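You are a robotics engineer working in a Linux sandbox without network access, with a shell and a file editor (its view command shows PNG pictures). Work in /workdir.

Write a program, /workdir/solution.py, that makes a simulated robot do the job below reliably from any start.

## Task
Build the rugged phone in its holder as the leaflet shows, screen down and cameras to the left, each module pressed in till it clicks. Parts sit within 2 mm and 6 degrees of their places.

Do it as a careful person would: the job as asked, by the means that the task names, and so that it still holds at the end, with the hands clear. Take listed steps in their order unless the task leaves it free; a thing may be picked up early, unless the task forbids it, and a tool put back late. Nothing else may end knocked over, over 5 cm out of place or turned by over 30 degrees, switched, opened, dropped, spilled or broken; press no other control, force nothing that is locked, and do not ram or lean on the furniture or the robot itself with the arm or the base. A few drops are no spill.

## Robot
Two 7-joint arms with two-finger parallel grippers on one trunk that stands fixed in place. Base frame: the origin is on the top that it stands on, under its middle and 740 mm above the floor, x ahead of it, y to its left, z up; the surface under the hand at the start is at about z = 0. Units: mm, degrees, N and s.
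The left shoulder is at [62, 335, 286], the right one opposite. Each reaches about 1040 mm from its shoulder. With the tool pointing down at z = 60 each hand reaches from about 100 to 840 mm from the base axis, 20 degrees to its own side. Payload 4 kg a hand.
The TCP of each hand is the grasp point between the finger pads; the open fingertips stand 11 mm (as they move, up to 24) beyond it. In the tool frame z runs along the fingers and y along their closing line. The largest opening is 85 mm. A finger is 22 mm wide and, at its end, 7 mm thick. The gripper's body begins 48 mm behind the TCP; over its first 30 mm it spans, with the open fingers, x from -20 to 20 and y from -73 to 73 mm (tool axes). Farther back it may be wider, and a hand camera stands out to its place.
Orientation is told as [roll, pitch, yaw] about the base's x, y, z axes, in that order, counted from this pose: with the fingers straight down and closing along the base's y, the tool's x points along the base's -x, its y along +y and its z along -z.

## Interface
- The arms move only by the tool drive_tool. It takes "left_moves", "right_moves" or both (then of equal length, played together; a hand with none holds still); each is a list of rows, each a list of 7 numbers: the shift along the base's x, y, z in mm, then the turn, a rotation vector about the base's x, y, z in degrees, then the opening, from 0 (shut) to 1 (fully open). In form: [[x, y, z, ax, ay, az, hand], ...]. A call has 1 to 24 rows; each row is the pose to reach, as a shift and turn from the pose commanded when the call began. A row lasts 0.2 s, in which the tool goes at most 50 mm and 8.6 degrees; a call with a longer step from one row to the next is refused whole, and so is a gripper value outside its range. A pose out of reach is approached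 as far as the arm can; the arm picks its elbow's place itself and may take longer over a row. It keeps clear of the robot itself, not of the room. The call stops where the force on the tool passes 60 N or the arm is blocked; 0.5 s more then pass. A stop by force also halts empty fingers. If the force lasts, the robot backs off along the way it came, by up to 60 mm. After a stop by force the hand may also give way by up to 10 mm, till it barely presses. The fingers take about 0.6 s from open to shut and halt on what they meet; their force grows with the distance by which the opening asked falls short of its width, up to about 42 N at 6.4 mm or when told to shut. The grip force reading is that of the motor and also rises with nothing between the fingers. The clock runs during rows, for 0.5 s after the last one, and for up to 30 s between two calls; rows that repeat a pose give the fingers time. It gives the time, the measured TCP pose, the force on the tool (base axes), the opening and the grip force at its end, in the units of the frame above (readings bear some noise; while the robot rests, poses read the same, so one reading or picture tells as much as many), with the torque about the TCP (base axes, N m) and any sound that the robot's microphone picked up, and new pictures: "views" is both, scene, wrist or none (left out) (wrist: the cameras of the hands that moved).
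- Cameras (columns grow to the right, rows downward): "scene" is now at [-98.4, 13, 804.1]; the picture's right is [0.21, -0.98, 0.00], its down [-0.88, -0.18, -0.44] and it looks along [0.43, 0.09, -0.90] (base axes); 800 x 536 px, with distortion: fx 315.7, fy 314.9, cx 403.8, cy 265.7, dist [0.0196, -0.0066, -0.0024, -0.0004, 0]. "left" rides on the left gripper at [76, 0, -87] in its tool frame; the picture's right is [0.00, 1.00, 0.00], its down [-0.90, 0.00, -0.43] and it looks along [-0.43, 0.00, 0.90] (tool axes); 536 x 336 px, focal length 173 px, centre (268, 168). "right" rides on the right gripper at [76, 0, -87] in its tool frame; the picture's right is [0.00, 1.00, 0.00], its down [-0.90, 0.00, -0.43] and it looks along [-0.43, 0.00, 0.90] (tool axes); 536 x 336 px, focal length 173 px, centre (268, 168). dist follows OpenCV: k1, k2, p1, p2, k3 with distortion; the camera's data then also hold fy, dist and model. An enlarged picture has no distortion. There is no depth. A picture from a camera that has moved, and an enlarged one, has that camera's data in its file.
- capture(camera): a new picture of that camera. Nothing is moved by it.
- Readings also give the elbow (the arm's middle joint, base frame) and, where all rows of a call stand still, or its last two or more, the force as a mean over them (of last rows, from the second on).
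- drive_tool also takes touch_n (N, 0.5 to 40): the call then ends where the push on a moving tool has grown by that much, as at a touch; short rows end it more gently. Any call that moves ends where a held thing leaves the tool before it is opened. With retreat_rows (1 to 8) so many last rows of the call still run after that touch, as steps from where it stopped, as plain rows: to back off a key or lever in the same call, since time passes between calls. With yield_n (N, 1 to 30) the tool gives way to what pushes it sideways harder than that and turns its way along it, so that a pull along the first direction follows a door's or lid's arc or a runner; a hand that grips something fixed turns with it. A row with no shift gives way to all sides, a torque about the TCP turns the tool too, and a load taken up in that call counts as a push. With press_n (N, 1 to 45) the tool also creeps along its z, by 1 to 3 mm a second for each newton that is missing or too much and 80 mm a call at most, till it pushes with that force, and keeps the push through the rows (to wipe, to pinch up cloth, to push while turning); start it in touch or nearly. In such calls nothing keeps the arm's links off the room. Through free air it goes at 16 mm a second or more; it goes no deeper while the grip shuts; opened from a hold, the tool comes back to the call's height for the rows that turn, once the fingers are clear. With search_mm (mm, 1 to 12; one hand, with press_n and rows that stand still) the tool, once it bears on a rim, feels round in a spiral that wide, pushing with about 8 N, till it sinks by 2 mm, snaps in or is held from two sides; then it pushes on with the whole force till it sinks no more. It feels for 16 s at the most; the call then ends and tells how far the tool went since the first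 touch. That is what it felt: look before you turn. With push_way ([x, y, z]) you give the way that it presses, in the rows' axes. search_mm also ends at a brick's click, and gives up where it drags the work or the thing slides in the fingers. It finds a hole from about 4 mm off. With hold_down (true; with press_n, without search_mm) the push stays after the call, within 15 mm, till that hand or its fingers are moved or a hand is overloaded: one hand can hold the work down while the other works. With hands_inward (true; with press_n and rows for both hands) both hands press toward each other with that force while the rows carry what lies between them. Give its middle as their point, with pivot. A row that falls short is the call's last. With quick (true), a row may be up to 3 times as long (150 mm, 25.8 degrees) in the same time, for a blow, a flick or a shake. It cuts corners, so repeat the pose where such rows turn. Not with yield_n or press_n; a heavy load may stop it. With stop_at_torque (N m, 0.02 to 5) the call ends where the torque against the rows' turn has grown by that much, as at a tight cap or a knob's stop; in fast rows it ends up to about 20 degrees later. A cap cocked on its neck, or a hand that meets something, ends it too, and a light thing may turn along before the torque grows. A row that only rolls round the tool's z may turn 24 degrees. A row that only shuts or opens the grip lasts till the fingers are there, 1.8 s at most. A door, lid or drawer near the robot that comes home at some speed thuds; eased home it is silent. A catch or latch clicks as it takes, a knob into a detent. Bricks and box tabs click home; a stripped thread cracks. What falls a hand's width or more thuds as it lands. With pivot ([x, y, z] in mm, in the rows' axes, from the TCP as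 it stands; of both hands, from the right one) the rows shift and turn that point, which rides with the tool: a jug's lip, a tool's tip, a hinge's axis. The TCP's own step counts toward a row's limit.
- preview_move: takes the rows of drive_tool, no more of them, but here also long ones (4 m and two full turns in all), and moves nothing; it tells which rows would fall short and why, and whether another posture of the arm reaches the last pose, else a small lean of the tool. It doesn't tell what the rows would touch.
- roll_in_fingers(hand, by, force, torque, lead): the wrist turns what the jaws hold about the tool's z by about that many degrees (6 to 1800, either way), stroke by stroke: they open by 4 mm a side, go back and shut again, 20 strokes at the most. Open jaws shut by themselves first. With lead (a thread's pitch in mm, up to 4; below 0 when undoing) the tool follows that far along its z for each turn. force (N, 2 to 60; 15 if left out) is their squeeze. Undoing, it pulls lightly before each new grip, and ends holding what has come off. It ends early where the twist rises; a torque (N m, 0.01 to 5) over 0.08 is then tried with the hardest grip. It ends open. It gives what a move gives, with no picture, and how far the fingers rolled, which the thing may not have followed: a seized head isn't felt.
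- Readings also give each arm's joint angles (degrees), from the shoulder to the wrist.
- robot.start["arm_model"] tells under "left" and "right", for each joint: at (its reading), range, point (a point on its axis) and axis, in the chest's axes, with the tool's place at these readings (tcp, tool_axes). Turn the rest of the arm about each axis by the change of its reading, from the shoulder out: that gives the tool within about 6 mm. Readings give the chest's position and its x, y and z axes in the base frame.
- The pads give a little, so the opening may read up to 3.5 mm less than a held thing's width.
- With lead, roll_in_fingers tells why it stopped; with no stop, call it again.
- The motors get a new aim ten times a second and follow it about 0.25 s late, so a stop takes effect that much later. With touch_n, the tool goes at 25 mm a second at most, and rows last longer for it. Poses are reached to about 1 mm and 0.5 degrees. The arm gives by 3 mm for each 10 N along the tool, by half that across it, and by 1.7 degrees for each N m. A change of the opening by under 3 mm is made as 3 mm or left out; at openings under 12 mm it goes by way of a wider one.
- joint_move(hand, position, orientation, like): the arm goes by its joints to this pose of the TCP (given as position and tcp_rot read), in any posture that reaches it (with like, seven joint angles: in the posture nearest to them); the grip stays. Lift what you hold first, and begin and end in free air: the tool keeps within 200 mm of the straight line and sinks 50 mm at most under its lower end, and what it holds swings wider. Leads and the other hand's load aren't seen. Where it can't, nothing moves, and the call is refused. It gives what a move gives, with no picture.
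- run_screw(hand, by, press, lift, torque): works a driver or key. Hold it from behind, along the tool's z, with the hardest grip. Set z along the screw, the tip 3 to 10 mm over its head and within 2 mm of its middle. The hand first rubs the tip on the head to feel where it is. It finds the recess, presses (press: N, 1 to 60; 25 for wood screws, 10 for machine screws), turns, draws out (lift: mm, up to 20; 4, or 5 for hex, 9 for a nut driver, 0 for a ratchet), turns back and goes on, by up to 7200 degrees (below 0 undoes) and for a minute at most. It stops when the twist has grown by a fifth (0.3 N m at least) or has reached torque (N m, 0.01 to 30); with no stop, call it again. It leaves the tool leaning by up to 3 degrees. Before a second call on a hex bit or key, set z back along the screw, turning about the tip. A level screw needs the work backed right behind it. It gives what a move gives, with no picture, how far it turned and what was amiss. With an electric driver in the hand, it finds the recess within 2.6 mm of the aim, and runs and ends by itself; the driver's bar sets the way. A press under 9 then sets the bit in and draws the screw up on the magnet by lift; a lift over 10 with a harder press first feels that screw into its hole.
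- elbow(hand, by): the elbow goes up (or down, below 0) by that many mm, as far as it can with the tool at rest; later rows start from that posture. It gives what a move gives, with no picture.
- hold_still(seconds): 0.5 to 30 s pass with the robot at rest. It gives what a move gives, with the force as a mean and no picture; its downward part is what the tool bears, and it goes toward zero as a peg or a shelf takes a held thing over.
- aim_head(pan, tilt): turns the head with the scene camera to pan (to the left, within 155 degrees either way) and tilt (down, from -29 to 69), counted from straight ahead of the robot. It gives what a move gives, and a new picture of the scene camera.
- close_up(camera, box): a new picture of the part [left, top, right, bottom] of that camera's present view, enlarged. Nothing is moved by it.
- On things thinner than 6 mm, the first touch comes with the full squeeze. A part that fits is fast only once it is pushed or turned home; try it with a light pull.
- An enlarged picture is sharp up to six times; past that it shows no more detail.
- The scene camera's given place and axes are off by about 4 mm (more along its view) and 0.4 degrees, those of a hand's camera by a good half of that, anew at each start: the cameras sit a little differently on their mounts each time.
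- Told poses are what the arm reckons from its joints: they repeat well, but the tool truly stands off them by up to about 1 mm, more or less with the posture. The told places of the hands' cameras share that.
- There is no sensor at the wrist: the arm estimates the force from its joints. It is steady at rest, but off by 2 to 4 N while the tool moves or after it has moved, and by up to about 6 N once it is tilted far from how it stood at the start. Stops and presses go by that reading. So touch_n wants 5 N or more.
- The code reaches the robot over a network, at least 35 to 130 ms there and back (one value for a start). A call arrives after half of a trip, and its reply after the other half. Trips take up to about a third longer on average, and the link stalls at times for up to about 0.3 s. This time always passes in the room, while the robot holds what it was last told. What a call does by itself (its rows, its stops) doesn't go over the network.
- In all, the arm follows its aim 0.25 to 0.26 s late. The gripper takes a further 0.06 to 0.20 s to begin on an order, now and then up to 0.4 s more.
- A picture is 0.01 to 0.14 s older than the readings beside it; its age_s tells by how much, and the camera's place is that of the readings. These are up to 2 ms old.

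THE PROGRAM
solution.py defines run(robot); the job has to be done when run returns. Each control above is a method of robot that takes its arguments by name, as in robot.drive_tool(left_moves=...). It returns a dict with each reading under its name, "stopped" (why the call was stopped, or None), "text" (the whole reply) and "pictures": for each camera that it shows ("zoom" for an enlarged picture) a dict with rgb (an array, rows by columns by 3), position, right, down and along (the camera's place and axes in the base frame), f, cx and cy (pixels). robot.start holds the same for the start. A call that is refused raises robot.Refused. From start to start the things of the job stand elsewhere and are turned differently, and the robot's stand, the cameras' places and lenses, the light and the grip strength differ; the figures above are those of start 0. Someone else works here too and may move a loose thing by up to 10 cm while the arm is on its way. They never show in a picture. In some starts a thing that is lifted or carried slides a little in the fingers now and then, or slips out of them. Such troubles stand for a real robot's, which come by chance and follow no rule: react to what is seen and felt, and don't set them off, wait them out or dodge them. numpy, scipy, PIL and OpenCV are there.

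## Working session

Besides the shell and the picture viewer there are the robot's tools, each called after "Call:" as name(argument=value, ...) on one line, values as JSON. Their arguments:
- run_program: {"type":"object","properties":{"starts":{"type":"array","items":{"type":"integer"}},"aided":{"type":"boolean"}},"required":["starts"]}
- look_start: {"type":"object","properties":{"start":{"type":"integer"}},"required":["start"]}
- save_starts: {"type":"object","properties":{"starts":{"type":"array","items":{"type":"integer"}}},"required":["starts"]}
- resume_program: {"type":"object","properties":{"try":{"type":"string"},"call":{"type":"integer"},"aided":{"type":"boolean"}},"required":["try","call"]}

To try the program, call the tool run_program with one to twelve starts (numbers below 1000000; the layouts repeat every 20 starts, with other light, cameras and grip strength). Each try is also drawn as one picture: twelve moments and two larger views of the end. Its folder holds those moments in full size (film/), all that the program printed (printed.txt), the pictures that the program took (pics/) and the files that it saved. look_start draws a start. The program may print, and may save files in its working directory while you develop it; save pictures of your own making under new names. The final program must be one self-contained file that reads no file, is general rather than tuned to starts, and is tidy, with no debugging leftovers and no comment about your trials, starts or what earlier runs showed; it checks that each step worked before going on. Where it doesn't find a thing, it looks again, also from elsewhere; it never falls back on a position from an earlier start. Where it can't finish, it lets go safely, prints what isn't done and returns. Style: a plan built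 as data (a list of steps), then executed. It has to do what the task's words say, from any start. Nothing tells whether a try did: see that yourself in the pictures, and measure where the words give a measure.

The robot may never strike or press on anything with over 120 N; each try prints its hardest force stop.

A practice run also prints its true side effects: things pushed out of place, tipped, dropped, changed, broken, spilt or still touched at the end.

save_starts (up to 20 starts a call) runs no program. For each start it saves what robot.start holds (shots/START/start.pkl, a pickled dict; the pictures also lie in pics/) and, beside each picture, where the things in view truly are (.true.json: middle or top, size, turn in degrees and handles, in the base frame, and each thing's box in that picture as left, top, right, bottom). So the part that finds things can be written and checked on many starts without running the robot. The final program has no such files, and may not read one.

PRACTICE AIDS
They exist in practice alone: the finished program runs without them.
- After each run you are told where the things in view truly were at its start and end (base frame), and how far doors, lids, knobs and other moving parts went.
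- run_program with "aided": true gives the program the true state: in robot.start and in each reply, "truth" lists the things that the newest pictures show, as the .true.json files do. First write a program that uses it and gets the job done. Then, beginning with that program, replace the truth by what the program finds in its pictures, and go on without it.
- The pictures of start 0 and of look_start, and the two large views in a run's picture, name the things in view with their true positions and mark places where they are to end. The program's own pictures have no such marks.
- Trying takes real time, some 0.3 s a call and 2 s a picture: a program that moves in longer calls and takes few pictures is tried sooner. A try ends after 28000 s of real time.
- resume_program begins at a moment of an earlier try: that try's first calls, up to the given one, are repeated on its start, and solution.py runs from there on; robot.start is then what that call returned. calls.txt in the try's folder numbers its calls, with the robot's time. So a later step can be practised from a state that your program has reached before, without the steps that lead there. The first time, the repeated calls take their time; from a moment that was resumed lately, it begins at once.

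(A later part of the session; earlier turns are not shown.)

```bash
cd /workdir && cat src/5_arm.py src/6_plan.py
```

```text
# ---------------------------------------------------------------- the arms

FULL_OPENING = 85.0
FINGERS_DOWN = np.diag([-1.0, 1.0, -1.0])
UPPER_ARM, FOREARM, WRIST_BEHIND_TCP = 420.8, 314.3, 309.5
WRIST_RANGE = (247.0, 722.0)
TWIST_SLACK = 25.0
TRAVEL_HEIGHT, PARKING_RADIUS = 125.0, 290.0
NEARLY_SHUT, SQUEEZE = 2.2, 3.5


def tool_pose(position, yaw, lean=(0, 0)):
    """The tool pointing down, turned by yaw and then leant about its own x and y."""
    return Pose(position, turn((0, 0, yaw)) @ FINGERS_DOWN @ turn((*lean, 0)))


def yaw_and_lean(pose):
    """The reverse of tool_pose."""
    down = np.array([0, 0, -1.0]) @ pose.R
    axis = np.cross(down, (0, 0, 1))
    lean = axis * np.degrees(np.arctan2(np.linalg.norm(axis), down[2])) / max(np.linalg.norm(axis), 1e-9)
    return Pose(R=pose.R @ turn(-lean) @ FINGERS_DOWN).yaw, lean[:2]


def up(pose, height):
    return pose.shifted((0, 0, height))


def at_height(pose, z):
    return Pose((*pose.p[:2], z), pose.R)


def beyond_reach(wrists):
    """How much too near or too far these places of a wrist are, counted from its shoulder."""
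    distances = np.linalg.norm(wrists, axis=-1)
    return np.abs(distances - np.clip(distances, *WRIST_RANGE))


def camera_pose(picture):
    axes = np.column_stack([picture["right"], picture["down"], picture["along"]])
    return Pose(picture["position"], Rotation.from_matrix(axes).as_matrix())


class Arm:
    """One arm with its gripper and its hand camera."""

    def __init__(self, robot, side):
        self.robot, self.side = robot, side
        self.reading = robot.start
        self.aim, self.opening_aim = self.pose, FULL_OPENING
        self.parked = None
        model = robot.start["arm_model"][side]
        self.shoulder = np.array([*model["point"][0][:2], model["point"][1][2]]) + robot.start["chest position"]
        self.swing_sign, self.roll_sign = np.sign(model["axis"][0][2]), np.sign(model["axis"][6][2])
        self.wide_picture = robot.start["pictures"][side]
        self.mount = self.pose.inverse() @ camera_pose(self.wide_picture)
        self.told_mounts = {}
        self.clicked = False

    @property
    def pose(self):
        angles = self.reading[self.side + "_tcp_rot"]
        return Pose(self.reading[self.side + "_position"],
                    Rotation.from_euler("xyz", angles, degrees=True).as_matrix() @ FINGERS_DOWN)

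    @property
    def opening(self):
        return self.reading[self.side + "_opening"]

    @property
    def push(self):
        return self.reading[self.side + "_wrist_force"][2]

    def holds(self, width):
        return self.opening - self.opening_aim > 1.2 and abs(self.opening - width) < 2

    # ---- reach

    def wrist(self, pose):
        return pose.apply((0, 0, -WRIST_BEHIND_TCP)) - self.shoulder

    def within_reach(self, pose):
        """The pose, leant about the fingertips by no more than it takes to be reached."""
        x, y, _ = self.wrist(pose)
        axis = np.array([-y, x, 0]) / np.hypot(x, y) * np.sign(np.mean(WRIST_RANGE) - np.hypot(x, y))
        tips, leans = pose.apply((0, 0, tip_reach(10))), np.outer(np.arange(0, 30, 0.5), axis)
        wrists = tips - self.shoulder + turn(leans) @ (self.wrist(pose) + self.shoulder - tips)
        return pose.turned_about(tips, leans[beyond_reach(wrists).argmin()])

    def polar(self, pose):
        """A pose as the wrist's radius and bearing from the shoulder, height, twist and lean.

        The last joint runs from end to end as the twist goes from 0 to 360.
        """
        x, y, _ = self.wrist(pose)
        bearing = np.degrees(np.arctan2(y, x))
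        yaw, lean = yaw_and_lean(pose)
        return np.r_[np.hypot(x, y), bearing, pose.p[2], (yaw - bearing) % 360, lean]

    def from_polar(self, radius, bearing, height, twist, *lean):
        R = tool_pose((0, 0, 0), twist + bearing, lean).R
        position = self.shoulder + turn((0, 0, bearing))[:, 0] * radius + WRIST_BEHIND_TCP * R[:, 2]
        return Pose((*position[:2], height), R)

    def upright_posture(self, pose):
        """The joint angles that reach a pose with the elbow straight above the line to the wrist."""
        radius, bearing, _, twist = self.polar(pose)[:4]
        wrist = self.wrist(pose)
        bend = np.arccos(np.clip((wrist @ wrist - UPPER_ARM ** 2 - FOREARM ** 2) / (2 * UPPER_ARM * FOREARM), -1, 1))
        lift = np.arctan2(radius, wrist[2]) - np.arctan2(FOREARM * np.sin(bend), UPPER_ARM + FOREARM * np.cos(bend))
        lift, bend = np.degrees([lift, bend])
        return [self.swing_sign * bearing, lift, 0, bend, 0, 180 - lift - bend, self.roll_sign * (twist - 180)]

    def path_to(self, target, stride, least=1):
        """Poses along an arc round the shoulder, which stays in reach where both of its ends are."""
        start, end = self.polar(self.aim), self.polar(target)
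        by_joint = 180 + self.roll_sign * self.reading[self.side + "_joint angles"][6]
        start[3] = by_joint + wrap(start[3] - by_joint)
        short_way = start[3] + wrap(end[3] - start[3])
        if -TWIST_SLACK < short_way < 360 + TWIST_SLACK or abs(short_way - start[3]) < 10:
            end[3] = short_way
        change = end - start
        length = max(np.linalg.norm(target.p - self.aim.p), np.radians(abs(change[1])) * max(start[0], end[0]))
        angle = abs(change[1] + change[3]) + np.linalg.norm(change[4:])
        count = max(int(max(length / stride, angle / 7.5)) + 1, least)
        return [self.from_polar(*(start + change * k / count)) for k in range(1, count + 1)]

    # ---- motion

    def drive(self, poses, opening=None, **options):
        """Plays poses as rows; the aim is what the robot was last told."""
        self.opening_aim = self.opening_aim if opening is None else float(np.clip(opening, 0, FULL_OPENING))
        rows = [[*map(float, pose.p - self.aim.p), *map(float, turn_vector(pose.R @ self.aim.R.T)),
                 self.opening_aim / FULL_OPENING] for pose in poses]
        try:
            self.reading = self.robot.drive_tool(**{self.side + "_moves": rows}, **options)
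        except self.robot.Refused as refusal:
            raise Trouble(f"the {self.side} arm refused a move: {refusal}") from refusal
        self.aim = poses[-1]
        heard = str(self.reading.get("heard") or "")
        if "snap" in heard or "pop" in heard:
            self.clicked = heard.rfind("snap") > heard.rfind("pop")
        if self.reading["stopped"] or "out of reach" in self.reading["text"]:
            self.aim = self.pose
            raise Trouble(f"the {self.side} arm did not finish a move: {self.reading['stopped'] or 'out of reach'}")

    def follow(self, poses, opening=None, **options):
        self.parked = None
        poses = [*poses, poses[-1]]
        for first in range(0, len(poses), 20):
            self.drive(poses[first:first + 20], opening, **options)

    def go(self, target, opening=None, stride=30.0, **options):
        self.follow(self.path_to(target, stride), opening, **options)

    def settle(self, target):
        """Eases onto a pose with small bobs that free the joints, and makes up for what it misses by."""
        aim = self.aim
        for _ in range(4):
            self.drive([up(aim, height) for height in (2, 0, 1.2, 0, 0.6, 0, 0)])
            miss = target.p - self.pose.p
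            if np.linalg.norm(miss[:2]) < 0.35 and abs(miss[2]) < 0.45:
                break
            aim = aim.shifted(np.clip(0.7 * miss, -0.6, 0.6))

    def rest_on_ground(self, depth):
        """Sinks by at most this much, and ends barely pressing on what it meets."""
        self.drive([up(self.aim, -depth)] * 4)
        self.drive([at_height(self.aim, self.pose.p[2] - 0.4)] * 2)

    def set_opening(self, opening):
        self.drive([self.aim] * 4, opening)

    def stand_at(self, pose, opening):
        """Goes to a pose and waits till the hand and the fingers are at rest."""
        self.go(self.within_reach(pose), opening)
        self.set_opening(opening)

    def travel(self, target):
        """Takes the empty hand to a pose high over the table, into the upright posture."""
        if self.aim.p[2] < TRAVEL_HEIGHT - 5:
            self.go(self.within_reach(at_height(self.aim, TRAVEL_HEIGHT)))
        angles = Rotation.from_matrix(target.R @ FINGERS_DOWN).as_euler("xyz", degrees=True)
        self.parked = None
        try:
            self.reading = self.robot.joint_move(hand=self.side, position=target.p.tolist(), orientation=angles.tolist(),
                                                 like=[float(angle) for angle in self.upright_posture(target)])
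        except self.robot.Refused:
            self.go(target)
            return
        self.aim = target
        if self.reading["stopped"]:
            self.aim = self.pose
            raise Trouble(f"the {self.side} arm did not finish a move: {self.reading['stopped']}")

    def park(self, radius=PARKING_RADIUS):
        """Up and out of the other arm's way, with the camera looking down on the table."""
        if self.parked != radius:
            self.travel(self.from_polar(radius, -5 * np.sign(self.shoulder[1]), 510, 180, 0, 0))
            self.parked = radius

    # ---- the hand camera

    def finger_blinds(self):
        """Boxes round the fingers and the palm, in the tool frame."""
        gap, tip = self.opening / 2, tip_reach(self.opening)
        boxes = [((0, 0, -75), (21, 75, 28))]
        for side in SIGNS:
            boxes += [((0, side * (gap + 3.5), tip - 20), (11.3, 3.8, 20.3)),
                      ((0, side * (gap + 12), tip - 42), (14, 10, 30)),
                      ((0, side * (0.85 * gap + 22), -35), (20, 0.15 * gap + 20, 22))]
        return [(Pose(middle), np.array(half)) for middle, half in boxes]

    def look(self, points):
        """An enlarged picture that holds these points."""
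        wide = View(self.wide_picture, self.pose @ self.mount)
        pixels = np.clip(wide.project(np.asarray(points, float)), 0, wide.size)
        low, high = pixels.min(0), pixels.max(0)
        size = wide.size * np.clip(np.max((high - low) / wide.size), 1 / 6, 1)
        corner = np.clip((low + high - size) / 2, 0, wide.size - size)
        picture = self.robot.close_up(camera=self.side, box=np.r_[corner, corner + size].tolist())["pictures"]["zoom"]
        self.told_mounts[self.reading["time_s"]] = self.pose.inverse() @ camera_pose(picture)
        tool = camera_pose(picture) @ mean_pose(self.told_mounts.values()).inverse()
        return View(picture, tool @ self.mount, tool, [(tool @ pose, half) for pose, half in self.finger_blinds()])

    def scan(self, centre, reach, tile):
        """Pictures that between them cover a rectangle of the table, none much larger than the tile."""
        counts = np.ceil(2 * np.asarray(reach) / tile).astype(int)
        half = reach / counts
        corners = np.array([(i, j) for i in SIGNS for j in SIGNS]) * (half + 10)
        return [self.look(np.c_[centre - reach + half * (2 * np.array(cell) + 1) + corners, np.full(4, 15.0)])
                for cell in np.ndindex(*counts)]

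    def calibrate(self):
        """Finds out how the camera sits on the hand, by looking at the fingers."""
        views, openings = [], []
        for opening in (13, 43, FULL_OPENING):
            self.set_opening(opening)
            view = self.look(self.pose.apply(pad_edges(self.opening)[0] * (1.6, 1.15, 1.15)))
            view.camera = self.mount
            views.append(view)
            openings.append(self.opening)
        mount, support = calibrate_mount(views, openings)
        if support < 0.6:
            raise Trouble(f"the {self.side} camera does not show its fingers")
        self.mount = mount


# ---------------------------------------------------------------- the plan

@dataclass(frozen=True)
class Hold:
    """A way to grip a part."""
    closing: str            # the axis of the part along which the fingers close
    width: float            # its width there
    top: float              # its height there
    at: tuple = (0, 0)      # where the middle of the fingers is
    bite: float = 3.9       # how far down its sides the fingertips go

    def tool(self, flip, pitch=0):
        """The tool in the frame of the part. Pitched, with the camera up, it grips with its pads' lower corners."""
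        slope = np.tan(np.radians(abs(pitch)))
        to_corner = min(PAD_HALF_WIDTH, 0.4 * self.bite / (slope + 1e-9))
        middle = tool_pose((*self.at, self.top - self.bite + 0.5 * to_corner * slope),
                           flip + (90 if self.closing == "u" else 0), (0, pitch))
        return middle @ Pose((np.sign(pitch) * (PAD_HALF_WIDTH - to_corner), 0, -tip_reach(self.width)))


@dataclass(frozen=True, eq=False)
class Lie:
    """A way in which a part can lie, and how it is gripped then. On its side, its top faces -u."""
    model: Model
    holds: tuple
    flips: tuple = (0, 180)
    pitch: float = 0.0      # the pitch of the hand that suits best

    @property
    def tumbled(self):
        return self.model.plain

    @property
    def may_face_away(self):
        """Whether its outline leaves open which way its top faces."""
        return self.flips == (0,) and self.model.symmetry == 180


def tumbled_lies(upright):
    """The ways in which a small part can come to rest on its back or its side."""
    sides = [turn((0, -90, 0)) @ turn((0, 0, yaw)) for yaw in range(0, upright.symmetry, 90)]
    for R in [turn((180, 0, 0)), *sides]:
        model = Tumbled(upright, R)
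        length, width = 2 * model.half
        bulk = max(model.faces, key=lambda face: face.half.prod() * face.depth)
        across = Hold("v", width, model.top, (bulk.u * (length < 30), 0), model.top)
        along = Hold("u", length, model.top, (0, bulk.v), model.top)
        if R[2, 2] < -0.5 and min(length, width) < 30:
            yield Lie(model, (across,) * int(length < 30) + (along,) * int(width < 30), pitch=-30)
        elif R[2, 2] > -0.5 and model.top < 4.8 * min(length, width) and bulk.z - bulk.depth < 3:
            yield Lie(model, (across,), flips=(0,), pitch=-18)


@dataclass(frozen=True)
class Step:
    """One part to be fitted."""
    part: str
    title: str
    seat: tuple             # where its foot belongs, in the frame of the phone
    holds: tuple            # the ways to grip it, the usual one first
    press: tuple            # where the shut fingertips press its top, clear of its neighbours
    clicks: bool = True

    @property
    def model(self):
        return MODELS[self.part]

    @cached_property
    def lies(self):
        """The ways in which the part can lie, upright first."""
        return Lie(self.model, self.holds), *tumbled_lies(self.model)

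    @property
    def touch(self):
        """The shut fingertips on the point that is pressed."""
        return Hold(self.holds[0].closing, 0, self.press[2], self.press[:2], bite=0)


def either_way(length, width, top, at=(0, 0)):
    return Hold("u", length, top, at), Hold("v", width, top)


PLAN = [
    Step("frame", "screen frame", (0, 0, 0), (Hold("v", 64, 4, bite=7),), (10, 0, 4), clicks=False),
    Step("antenna", "antenna block", (-67.5, 17.5, 4), either_way(8, 11, 5), (0, 0, 5)),
    Step("earpiece", "earpiece", (-67.5, 0, 4), either_way(8, 14, 5), (0, -3, 5)),
    Step("motor", "coin motor", (-67.5, -18, 4), either_way(9, 9, 4.1), (0, -4.5, 4.2)),
    Step("board", "main board", (-35.5, 0, 4), (Hold("v", 52, 2.1, (9, 0)), Hold("u", 47.5, 3.4, (0, -14))), (1, 0, 6)),
    Step("speaker", "loudspeaker", (58.5, -13, 4), either_way(21, 22, 5.2), (0, 0, 6)),
    Step("charge", "charge board", (58.5, 13, 4), either_way(21, 22, 2.1), (0, -1, 5.5)),
    Step("card", "card module", (-31.5, -17, 6), either_way(14, 12, 4.1, (0, -2)), (0, -3.5, 4)),
    Step("shield", "copper shield", (-31.5, 17, 6), either_way(14, 12, 4.1, (0, 3.5)), (0, 4.5, 4)),
    Step("small", "small camera", (-51, 16, 6), either_way(9, 9, 5.1), (0, 0, 6.2)),
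    Step("medium", "medium camera", (-51, 0, 6), either_way(11, 11, 5.6), (0, -3, 6.7)),
    Step("large", "large camera", (-51, -17, 6), either_way(13, 13, 6.1), (0, -3, 7.2)),
    Step("cell", "cell", (18, 0, 4), either_way(52, 48, 5.7)[::-1], (0, 0, 6.2)),
    Step("ribbon", "bridge ribbon", (18.25, 12, 6), (Hold("v", 9, 7.7), *[Hold("v", 10, 7, (34.75 * end, 0)) for end in SIGNS]),
         (0, 0, 7.7)),
    Step("link", "power link", (-10.5, -14, 6), (Hold("v", 10, 7, (-6, 0)),), (-5, 0, 7.1)),
    Step("coil", "charging coil", (24, -10, 10), either_way(26, 22, 2.5, (0, -2)), (0, 0, 3)),
    Step("cover", "back cover", (0, 0, 4), (Hold("v", 64, 12, bite=6),), (0, 0, 12)),
    Step("grip", "finger grip", (28, 0, 16), either_way(50, 18, 4.1)[::-1], (0, 0, 4)),
    Step("reader", "fingerprint reader", (-24, 0, 16), either_way(12, 12, 4.1)[::-1], (0, 0, 4)),
    Step("window", "camera window", (-51, 0, 16), either_way(18, 50, 4.1), (0, 0, 4.2)),
]
```

```bash
cd /workdir && sed -n 1,400p src/7_job.py
```

```text
# ---------------------------------------------------------------- the table

TABLE_CENTRE, TABLE_REACH = np.array([300.0, 90.0]), np.array([300.0, 600.0])
WORK_WIDTH = 500.0      # to either side of the holder; beyond it the table ends and furniture may stand
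HOLDER_PLAY = 3.0       # how far the phone may seem to lie from where the holder was first measured
WIDE_TILE, FINE_TILE = (600, 800), (150, 250)
SURVEY_ROUNDS = ((20, 0.5), (0, 0.75), (0, 0.55), (0, 0.3))     # least size, least score
HOVER, STEP_BACK, LAID_BACK = 18.0, 45.0, 62.0
PITCHES = (0, -4, 4, -8, 8, -13, 13, -18, 18, -24, 24, -30, 30)
CARRY_CLEARANCE, CARRY_MARGIN, CARRY_STRIDE, CARRY_CLIMB = 9.0, 8.0, 12.0, 8.0
SURE, CLEAR, LIKELY, DOUBTFUL = 0.74, 0.66, 0.6, 0.52     # how well a fit agrees with the pictures
HAND_UNDERSIDE = np.array([(x, y, z) for x, back in ((-21, range(-48, -80, -6)), (-45, range(-80, -200, -6)))
                           for y in range(-54, 55, 6) for z in back])


class Missing(Trouble):
    """A part is not where it was thought to be."""


def stepped_back(pose):
    """The tool drawn back so that its camera is nearly over what was under the fingers."""
    offset = pose.R @ (76, 0, -111) * (1, 1, 0)
    return pose.shifted(-offset * max(0.4, 1 - 31 / np.linalg.norm(offset)))


@dataclass(frozen=True)
class Grasp:
    """A hand on a loose part."""
    arm: Arm
    hold: Hold
    flip: float
    pitch: float
    tool: Pose = None       # in the frame of the part
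    opening: float = 0.0    # on the way down
    bite: float = 0.0       # how far down its sides the fingertips can get

    @property
    def way(self):
        return self.arm, self.hold, self.flip

    @property
    def usual(self):
        return self.hold.tool(self.flip, self.pitch)

    @property
    def pinch(self):
        """The middle of the grip at the fingertips, in the tool frame."""
        return self.usual.inverse().apply((*self.hold.at, self.hold.top - self.hold.bite))


class Table:
    """What is known of the things on the table, and how to get at them."""

    def __init__(self, arms):
        self.arms = arms
        self.columns = np.array([arm.shoulder[:2] for arm in arms] + [(0, 0)])
        self.mats, self.stands, self.places = [], {}, {}
        self.holder, self.phone, self.built = None, Pose((*TABLE_CENTRE, 0)), []

    @property
    def things(self):
        """Everything that is known to stand on the table, as poses with faces."""
        return [*[(pose, [face]) for pose, face in self.mats],
                *[(pose, stand_faces(name)) for name, pose in self.stands.items()],
                (self.phone, self.built),
                *[(pose, FACES[name]) for name, pose in self.places.items()]]

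    def seat_of(self, step):
        return self.phone @ Pose(step.seat)

    def relief(self, centre, reach=130.0, step=0.25):
        return Relief(self.things, centre, reach, step)

    def like_phone(self, model, pose):
        """Of the poses in which a part looks the same, the one that is turned most like the phone."""
        return pose @ Pose.level(0, 0, 0, wrap(pose.yaw - self.phone.yaw, model.symmetry) + self.phone.yaw - pose.yaw)

    # ---- finding things

    def nearest_arms(self, point):
        return sorted(self.arms, key=lambda arm: np.linalg.norm(arm.shoulder[:2] - point[:2]))

    def is_taken(self, point):
        """Whether a loose thing is known to lie there."""
        return any(np.all(np.abs(pose.inverse().apply(point)[:2]) < MODELS[name].half)
                   for name, pose in self.places.items())

    def beyond_work(self, points):
        return np.abs(points[..., 1] - self.phone.p[1]) - WORK_WIDTH

    def is_clear_of_leaflets(self, point):
        u, v, _ = self.phone.inverse().apply(point)
        return v < 130 - 0.15 * abs(u)

    def hits(self, models, areas, foot, may_lean=False):
        """The places that look like these models, the likeliest first. An area is pictures, centre and reach."""
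        found = [(score, key, pose) for key, model in models.items() for views, centre, reach in areas
                 for score, pose in candidates(model, views, np.r_[centre, foot], reach, 6, self.things, may_lean)]
        return best_first(hit for hit in found if hit[0] > 0.3 and self.beyond_work(hit[2].p) < 0)

    def note(self, names, areas, foot):
        """Notes where these things lie: first the large and the plain ones, then the rest in the places left."""
        for least_size, least_score in SURVEY_ROUNDS:
            models = {name: MODELS[name] for name in names if name not in self.places and MODELS[name].size > least_size}
            for score, name, pose in self.hits(models, areas, foot):
                if score > least_score and name not in self.places and not self.is_taken(pose.p):
                    self.places[name] = pose

    def halves(self, tile, radius=PARKING_RADIUS):
        """Each half of the table, as its arm sees it from high up."""
        for arm in self.arms:
            arm.park(radius)
        reach = TABLE_REACH * (1, 0.62)
        centres = [TABLE_CENTRE + (0, np.sign(arm.shoulder[1])) * (TABLE_REACH - reach) for arm in self.arms]
        return [(arm.scan(centre, reach, tile), centre, reach) for arm, centre in zip(self.arms, centres)]

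    def find_holder(self):
        for tile, radius in ((WIDE_TILE, PARKING_RADIUS), (FINE_TILE, PARKING_RADIUS + 90)):
            for _, _, holder in self.hits({"holder": MODELS["holder"]}, self.halves(tile, radius), 0):
                self.phone = Pose.level(*holder.p[:2], BED_HEIGHT, wrap(holder.yaw + 90, 180) - 90)
                self.built = moved(FACES["holder"], (0, 0, -BED_HEIGHT))
                return
        raise Trouble("the holder is not to be seen")

    def survey(self, steps, radius=PARKING_RADIUS):
        """Finds the mats, and the parts for these steps, afresh."""
        names, halves = [step.part for step in steps], self.halves(WIDE_TILE, radius)
        stands, self.mats, self.stands, self.places = self.stands, [], {}, {}
        self.note([name for name in names if name == "frame"], halves, STAND_HEIGHT)
        self.note([name for name in names if name == "cover"], halves, 0)
        self.mats = blue_mats([view for views, *_ in halves for view in views], TABLE_CENTRE, TABLE_REACH)
        boxes = [(pose.p[:2], np.abs(pose.R[:2, :2]) @ face.half) for pose, face in self.mats]
        areas = [(self.nearest_arms(centre)[0].scan(centre, reach, FINE_TILE), centre, reach) for centre, reach in boxes]
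        self.note([name for name in names if name not in ("frame", "cover")], areas, STAND_HEIGHT)
        self.stands = {**self.places, **stands}

    def bring(self, arm, pose, opening):
        """Takes an empty hand to a pose, with the other arm out of the way."""
        for other in self.arms:
            if other is not arm:
                other.park()
        if np.linalg.norm(arm.aim.p - pose.p) > 1.5 * STEP_BACK or (arm.aim.R.T @ pose.R)[0, 0] < 0.9:
            arm.travel(arm.within_reach(at_height(pose, max(pose.p[2], TRAVEL_HEIGHT))))
        arm.stand_at(pose, opening)

    def look_down_on(self, point, height, reach, choice):
        """Pictures of what is round a point, from the easiest of many vantages or from a later choice."""
        vantages = [(arm, stepped_back(tool_pose((*point[:2], height), yaw)))
                    for arm in self.arms for yaw in range(0, 360, 30)]
        arm, vantage = sorted(vantages, key=lambda option: self.awkwardness(*option))[choice]
        self.bring(arm, vantage, FULL_OPENING)
        return [(arm.scan(point[:2], np.full(2, reach), reach), point[:2], np.full(2, reach))]

    def likeliest(self, step, areas, foot, least_score):
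        """The likeliest places of a part in these areas, each with the way it seems to lie."""
        hits, found = self.hits({lie: lie.model for lie in step.lies}, areas, foot, may_lean=True), []
        for score, lie, pose in sorted(hits, key=lambda hit: 0.1 * hit[1].tumbled - hit[0]):
            if score > least_score and all(np.linalg.norm(pose.p - other.p) > 9 for _, other in found):
                found.append((lie, pose))
        return [(lie, pose) for lie, pose in found if self.is_clear_of_leaflets(pose.p) or foot > 1][:4]

    def sightings(self, step, near):
        """Where a part may be: close to where it last was, further round, anywhere, and so again from elsewhere."""
        if near is not None and np.linalg.norm((near - self.seat_of(step).p)[:2]) < 30:
            yield step.lies[0], up(self.seat_of(step), PROUD)
        for choice, radius, least_score in ((0, PARKING_RADIUS, 0.45), (4, PARKING_RADIUS + 90, 0.33)):
            for height, reach in ((170, 65.0), (300, 120.0)) if near is not None else ():
                with suppress(Trouble):
                    ground = np.median(self.relief(near, 40.0, 2.0).map)
                    areas = self.look_down_on(near, height, reach, choice)
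                    yield from self.likeliest(step, areas, ground, least_score * step.model.vividness)
            self.survey(PLAN[PLAN.index(step):], radius)
            if step.part in self.places:
                yield step.lies[0], self.places.pop(step.part)
            yield from self.likeliest(step, self.halves(FINE_TILE, radius), 0, least_score)

    # ---- choosing a hand

    def awkwardness(self, arm, pose):
        """How much a pose leans, strains the wrist, or nears the robot's columns, the table and the leaflet."""
        reached = arm.within_reach(pose)
        lean = np.linalg.norm(turn_vector(reached.R.T @ pose.R))
        radius, _, _, twist = arm.polar(reached)[:4]
        hand = reached.apply([(95, 0, -87), *[(30 * i, 65 * j, -60) for i in SIGNS for j in SIGNS]])
        body = reached.apply([(0, 0, -100), (0, 0, -WRIST_BEHIND_TCP)])
        links = np.linspace(arm.shoulder, arm.shoulder + arm.wrist(reached), 12)
        to_mast = np.linalg.norm(links[:, :2], axis=1).min()
        behind = self.phone.inverse().apply(hand)[:, 1].max()
        return (5 * lean + abs(radius - 430) / 50 + abs(twist - 180) / 60 + max(0, abs(twist - 180) - 135)
                + 3 * max(0, 84 - self.to_columns(hand).min()) + 3 * max(0, 122 - self.to_columns(body).min())
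                + 3 * max(0, 150 - self.to_other_arm(arm, body).min()) + 3 * max(0, 100 - to_mast)
                + 2 * max(0, 42 - hand[:, 2].min()) + max(0, behind - 130) + 3 * max(0, self.beyond_work(body).max()))

    def to_columns(self, points):
        return np.linalg.norm(points[..., None, :2] - self.columns, axis=-1).min(-1)

    def to_other_arm(self, arm, points):
        other, = (other for other in self.arms if other is not arm)
        return np.linalg.norm(points[..., :2] - other.shoulder[:2], axis=-1)

    def vantage(self, arm, tool, spot):
        """Where to look from on the way to a pose: from another angle, best with the camera over the spot."""
        back = stepped_back(tool)
        others = [mean_pose([back, back, tool]), *[tool.shifted(side * STEP_BACK * tool.R[:, 1]) for side in SIGNS]]

        def cost(pose):
            first, second = (arm.within_reach(end) @ arm.mount for end in (pose, tool))
            apart = angle_between(first.p - tool.p, second.p - tool.p)
            off_centre = angle_between(first.R[:, 2], spot - first.p)
            return (self.awkwardness(arm, pose) + 25 * (pose is not back) + 25 * max(0, 13 - apart)
                    + 10 * max(0, off_centre - 33))

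        return min([back, *others], key=cost)

    def best_grasp(self, step, lie, part, failed, favourite=None):
        """The grasp that gets the fingertips well down the part's sides, in an easy posture at both ends."""
        goal = at_height(part, 2 * BED_HEIGHT) if lie.tumbled else self.seat_of(step)
        round_part, round_goal = self.relief(part.p), self.relief(goal.p)

        def strain(grasp):
            ends = [pose @ grasp.usual for pose in (part, goal)]
            return (sum(self.awkwardness(grasp.arm, end)
                        + min(10, 0.5 * self.awkwardness(grasp.arm, stepped_back(up(end, HOVER)))) for end in ends)
                    + 1.2 * abs(grasp.pitch - lie.pitch) + 20 * (grasp.hold is not lie.holds[0])
                    - 10 * (grasp.way == favourite)
                    + sum(10 * (grasp.hold is other.hold) + 20 * (grasp.way == other.way) for other in failed))

        grasps = [Grasp(*choice) for choice in product(self.arms, lie.holds, lie.flips, PITCHES)]
        best, least = None, np.inf
        for base, grasp in sorted(zip(map(strain, grasps), grasps), key=lambda option: option[0]):
            hold, usual = grasp.hold, grasp.arm.within_reach(part @ grasp.usual)
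            along = np.cross(usual.R[:, 1], -part.R[:, 2])
            for gap in (10, 6, 3.5) if base < least else ():
                soles = finger_soles(hold.width, hold.width + gap)
                for offset in (0, -3, 3, -6, 6, -9, 9, -12, 12) if abs(grasp.pitch) < 10 else (0, -2, 2):
                    tool = usual.shifted(offset * along)
                    rise = max(0, -round_part.clearance(tool.apply(soles)))
                    tool = part.inverse() @ up(tool, rise)
                    fall = max(1.1, -round_goal.clearance((goal @ tool).apply(soles)))
                    lack = max(0, 3.5 - (hold.bite - rise))
                    cost = base + 25 * lack + 3 * rise + 2 * fall + 0.08 * offset ** 2 + 50 / gap
                    if cost < least:
                        best, least = replace(grasp, tool=tool, opening=hold.width + gap, bite=hold.bite - rise), cost
        return best

    def way_out(self, model, part, grasp):
        """The bearing along which a part that is hemmed in soonest has room for itself and for the fingers."""
        relief = self.relief(part.p, model.radius + 80, 1.0)
        rooms = (part.apply(grid(np.linspace(-1, 1, 21), 2) * np.r_[model.half + 12, 0]),
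                 (part @ grasp.usual).apply(finger_soles(grasp.hold.width, grasp.hold.width + 10)))

        def crowding(bearing):
            shifts = np.arange(0, 25, 5)[:, None] * turn((0, 0, bearing))[:, 0]
            return sum(np.maximum(relief.under(room + shift) - room[:, 2], 0).mean() for room in rooms for shift in shifts)

        return min(range(0, 360, 15), key=crowding)

    # ---- carrying

    def way_over_flat_ground(self, arm, model, start, end):
        """A way for a held part that keeps clear of edges and other things, so that a slip does little harm."""
        relief = self.relief((start + end) / 2, np.abs(end - start).max() / 2 + 100, 4.0)
        wrists = relief.points - start + arm.wrist(arm.aim)
        behind = self.phone.inverse().apply(relief.points)[..., 1]
        costs = (1 + 0.4 * np.minimum(relief.within(min(model.radius, 30) + 6, cv2.MORPH_GRADIENT), 10)
                 + 0.08 * (relief.within(28, cv2.MORPH_DILATE) - relief.map) + 0.3 * beyond_reach(wrists)
                 + 0.01 * np.maximum(0, 190 - self.to_columns(relief.points)) ** 2 + 0.2 * np.maximum(0, behind - 45)
                 + np.maximum(0, 165 - self.to_other_arm(arm, wrists + arm.shoulder)))
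        return relief.cheapest_way(costs, start, end)

    def low_path(self, arm, model, held, place):
        """The tool's poses that lift a held part and take it over a place, never higher than it has to be."""
        start = arm.aim @ held
        way = self.way_over_flat_ground(arm, model, start.p, place.p)
        count = int(np.linalg.norm(np.diff(way, axis=0), axis=1).sum() / CARRY_STRIDE) + 1
        turns = arm.path_to(place @ held.inverse(), np.inf, count)
        poses = [arm.aim] + [arm.within_reach(Pose((*point, place.p[2] + CARRY_CLEARANCE), pose.R @ held.R) @ held.inverse())
                             for pose, point in zip(turns, spaced_evenly(way, len(turns)))]
        relief = self.relief((start.p + place.p) / 2, np.abs(place.p - start.p).max() / 2 + 200, 1.0)
        relief.map = relief.within(CARRY_MARGIN, cv2.MORPH_DILATE)
        load = np.vstack([held.apply(model.footprint()), finger_soles(arm.opening, arm.opening)])
        heights = np.array([pose.p[2] + CARRY_CLEARANCE - relief.clearance(pose.apply(load)) for pose in poses])
        heights[0] = max(heights[0], arm.aim.p[2] + CARRY_CLEARANCE)
        rows = np.arange(len(poses))
        heights = np.max(heights - CARRY_CLIMB * np.abs(rows - rows[:, None]), axis=1)
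        poses = [at_height(pose, height) for pose, height in zip(poses, heights)]
        return arm.path_to(poses[0], CARRY_CLIMB) + poses

    def free_spots(self, arm, model, near):
        """Flat places with room for a part and the fingers, the best first, and what each costs."""
        relief = self.relief(near, 260.0, 4.0)
        points = relief.points
        wrists = points + (0, 0, WRIST_BEHIND_TCP + 25) - arm.shoulder
        too_far = (np.abs(np.linalg.norm(wrists, axis=2) - 470) - 150, 190 - self.to_columns(points),
                   self.phone.inverse().apply(points)[..., 1] - 20, self.beyond_work(points) + 40)
        costs = (np.linalg.norm(points - near, axis=2) + 200 * relief.within(model.radius + 30, cv2.MORPH_GRADIENT)
                 + 5 * np.maximum(0, too_far).sum(0))[::4, ::4].ravel()
        return [(points[::4, ::4].reshape(-1, 3)[index], costs[index]) for index in costs.argsort()]

    def laid_back_pose(self, arm, model, near):
        """The hand laid far back, with its fingertips on free ground and nothing in the way behind them."""
        relief, options = self.relief(near, 460.0, 2.0), []
        for (spot, cost), swing in product(self.free_spots(arm, model, near)[:150], range(-60, 61, 30)):
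            yaw = np.degrees(np.arctan2(*(spot - arm.shoulder)[1::-1])) + 180 + swing
            pose = tool_pose(spot, yaw, (0, LAID_BACK)) @ Pose((PAD_HALF_WIDTH, 0, -tip_reach(arm.opening)))
            options.append((0.05 * cost + self.awkwardness(arm, pose)
                            + 10 * max(0, 4 - relief.clearance(pose.apply(HAND_UNDERSIDE))), pose))
        return min(options, key=lambda option: option[0])[1]

    # ---- close looks

    def sunk(self, model, pose):
        """How far the foot of a part would lie inside what is known to be there."""
        return -self.relief(pose.p).clearance(pose.apply(model.footprint(0.3)))

    def explained(self, model, pose, view):
        """What share of the edges that a picture shows at the place of a part belong to known things."""
        plane = pose @ Pose((0, 0, model.level))
        image, _ = top_view([view], plane, model.radius + 4 * model.grain, model.grain)
        shares = share_explained(self.things, view.camera.p, plane, image, model.grain, model.size)
        return shares.flat[shares.size // 2]

    def best_lie(self, step, expected, pose, views):
        """Which way up a part lies, with the merit and the pose: upright if its top shows clearly, else as fits best."""
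        def weigh(lie, start):
            merit, found = fit_anyhow(lie.model, start, views)
            if lie.tumbled:
                explained = np.mean([self.explained(lie.model, found, view) for view in views])
                merit -= 0.03 * max(0, self.sunk(lie.model, found) - 2) + max(0, explained - 0.55)
            return merit, found

        fits = {expected: weigh(expected, pose)}
        if expected.tumbled or fits[expected][0] < CLEAR:
            found = {lie: candidates(lie.model, views[:1], pose.p, 7, 1)[0] for lie in step.lies if lie is not expected}
            for lie in sorted(found, key=lambda lie: lie.tumbled - found[lie][0])[:3]:
                fits[lie] = weigh(lie, found[lie][1])
        lie = max(fits, key=lambda lie: fits[lie][0] + (not lie.tumbled and fits[lie][0] >= CLEAR))
        return lie, *fits[lie]

    def glimpse(self, model, view, guess):
        """The score and the rough pose of what looks most like a part near a guess, and the picture."""
        turns = np.linspace(-10, 10, 5) * min(1, 45 / model.radius)
        found = search(model, [view], guess, model.leeway, turns, model.grain)
        if found[0][0] < 0.7:
            found += search_aslant(model, [view], guess, model.leeway, turns, self.things)
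        return *best_first(found)[0], view

    def inspect(self, step, lie, grasp, guess):
        """How and where a loose part lies, from two close looks, and the second of them. The hand ends over it."""
        arm, model, tool = grasp.arm, lie.model, grasp.usual
        least_merit, guess = LIKELY * model.vividness, Pose.level(*guess.p, guess.yaw)
        around = self.relief(guess.p).under(guess.apply(grid(np.arange(-70, 71, 3), 2))).max()
        height = max(guess.p[2] + max(0, grasp.hold.bite - 7), around + model.top - 12) + HOVER
        self.bring(arm, self.vantage(arm, at_height(guess, height + 8) @ tool, guess.p), 0)
        score, pose, first = early = self.glimpse(model, arm.look(step.model.corners(guess, model.leeway)), guess)
        self.log("first", step, arm, [first], pose, score, model=model)
        guess = Pose.level(*pose.p, pose.yaw) if score > least_merit - 0.1 else guess
        arm.stand_at(at_height(guess, height) @ tool, grasp.hold.width + 10)
        views = [first, arm.look(step.model.corners(guess, 14))]
        if score < 0.7:
            score, pose, first = best_first([early, self.glimpse(model, views[1], guess)])[0]
        if score < 0.3:
            raise Missing("it is not where it was seen")
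        lie, merit, pose = self.best_lie(step, lie, pose, views if first is views[0] else views[::-1])
        self.log("second", step, arm, views, pose, merit, step.lies.index(lie) if lie.tumbled else 0, model=lie.model)
        if merit < least_merit:
            raise Missing("what lies there is something else")
        if model.size < 60 and not lie.tumbled and merit < SURE and self.sunk(lie.model, pose) > 2.8:
            raise Missing("what lies there is part of something else")
        pose = self.grounded(step, lie, pose, views[1])
        return lie, pose if lie.tumbled else best_yaw(lie.model, pose, views[1]), views[1]

    def is_on_stand(self, step, pose, leeway=4.0):
        """Whether a part lies level where the survey saw it, and within some leeway of the height assumed there."""
        if step.part not in self.stands:
            return False
        x, y, z = pose.p - self.stands[step.part].p
        return np.hypot(x, y) < 6 and abs(z) < leeway and pose.tilt < 5

    def grounded(self, step, lie, pose, view):
        """A measured pose, made exact where the part lies flat on something known.

        A stand that seems low tells of a hand that is higher than it reads, and has to go deeper.
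        """
        model = lie.model
        if not lie.tumbled and self.is_on_stand(step, pose):
            foot = self.stands[step.part].p[2]
            self.stands[step.part] = levelled(pose, (0, 0, model.level), view, foot)
            return up(self.stands[step.part], np.clip(0.7 * (pose.p[2] - foot) - 0.3, -min(foot, 1.3), 0))
        if not lie.tumbled and self.is_on_stand(step, pose, leeway=np.inf):
            del self.stands[step.part]
        if np.radians(pose.tilt) * model.radius > 0.8:
            return pose
        heights = self.relief(pose.p).under(pose.apply(model.footprint()))
        foot = heights[np.abs(heights - pose.p[2]).argmin()]
        flat = -2 < foot - pose.p[2] < (5 if lie.tumbled else 2)
        return levelled(pose, (0, 0, model.level), view, foot if flat else pose.p[2])

    def sight_phone(self, step, grasp):
        """Measures the phone in the posture in which the part will be set down, and tells whether that worked."""
```

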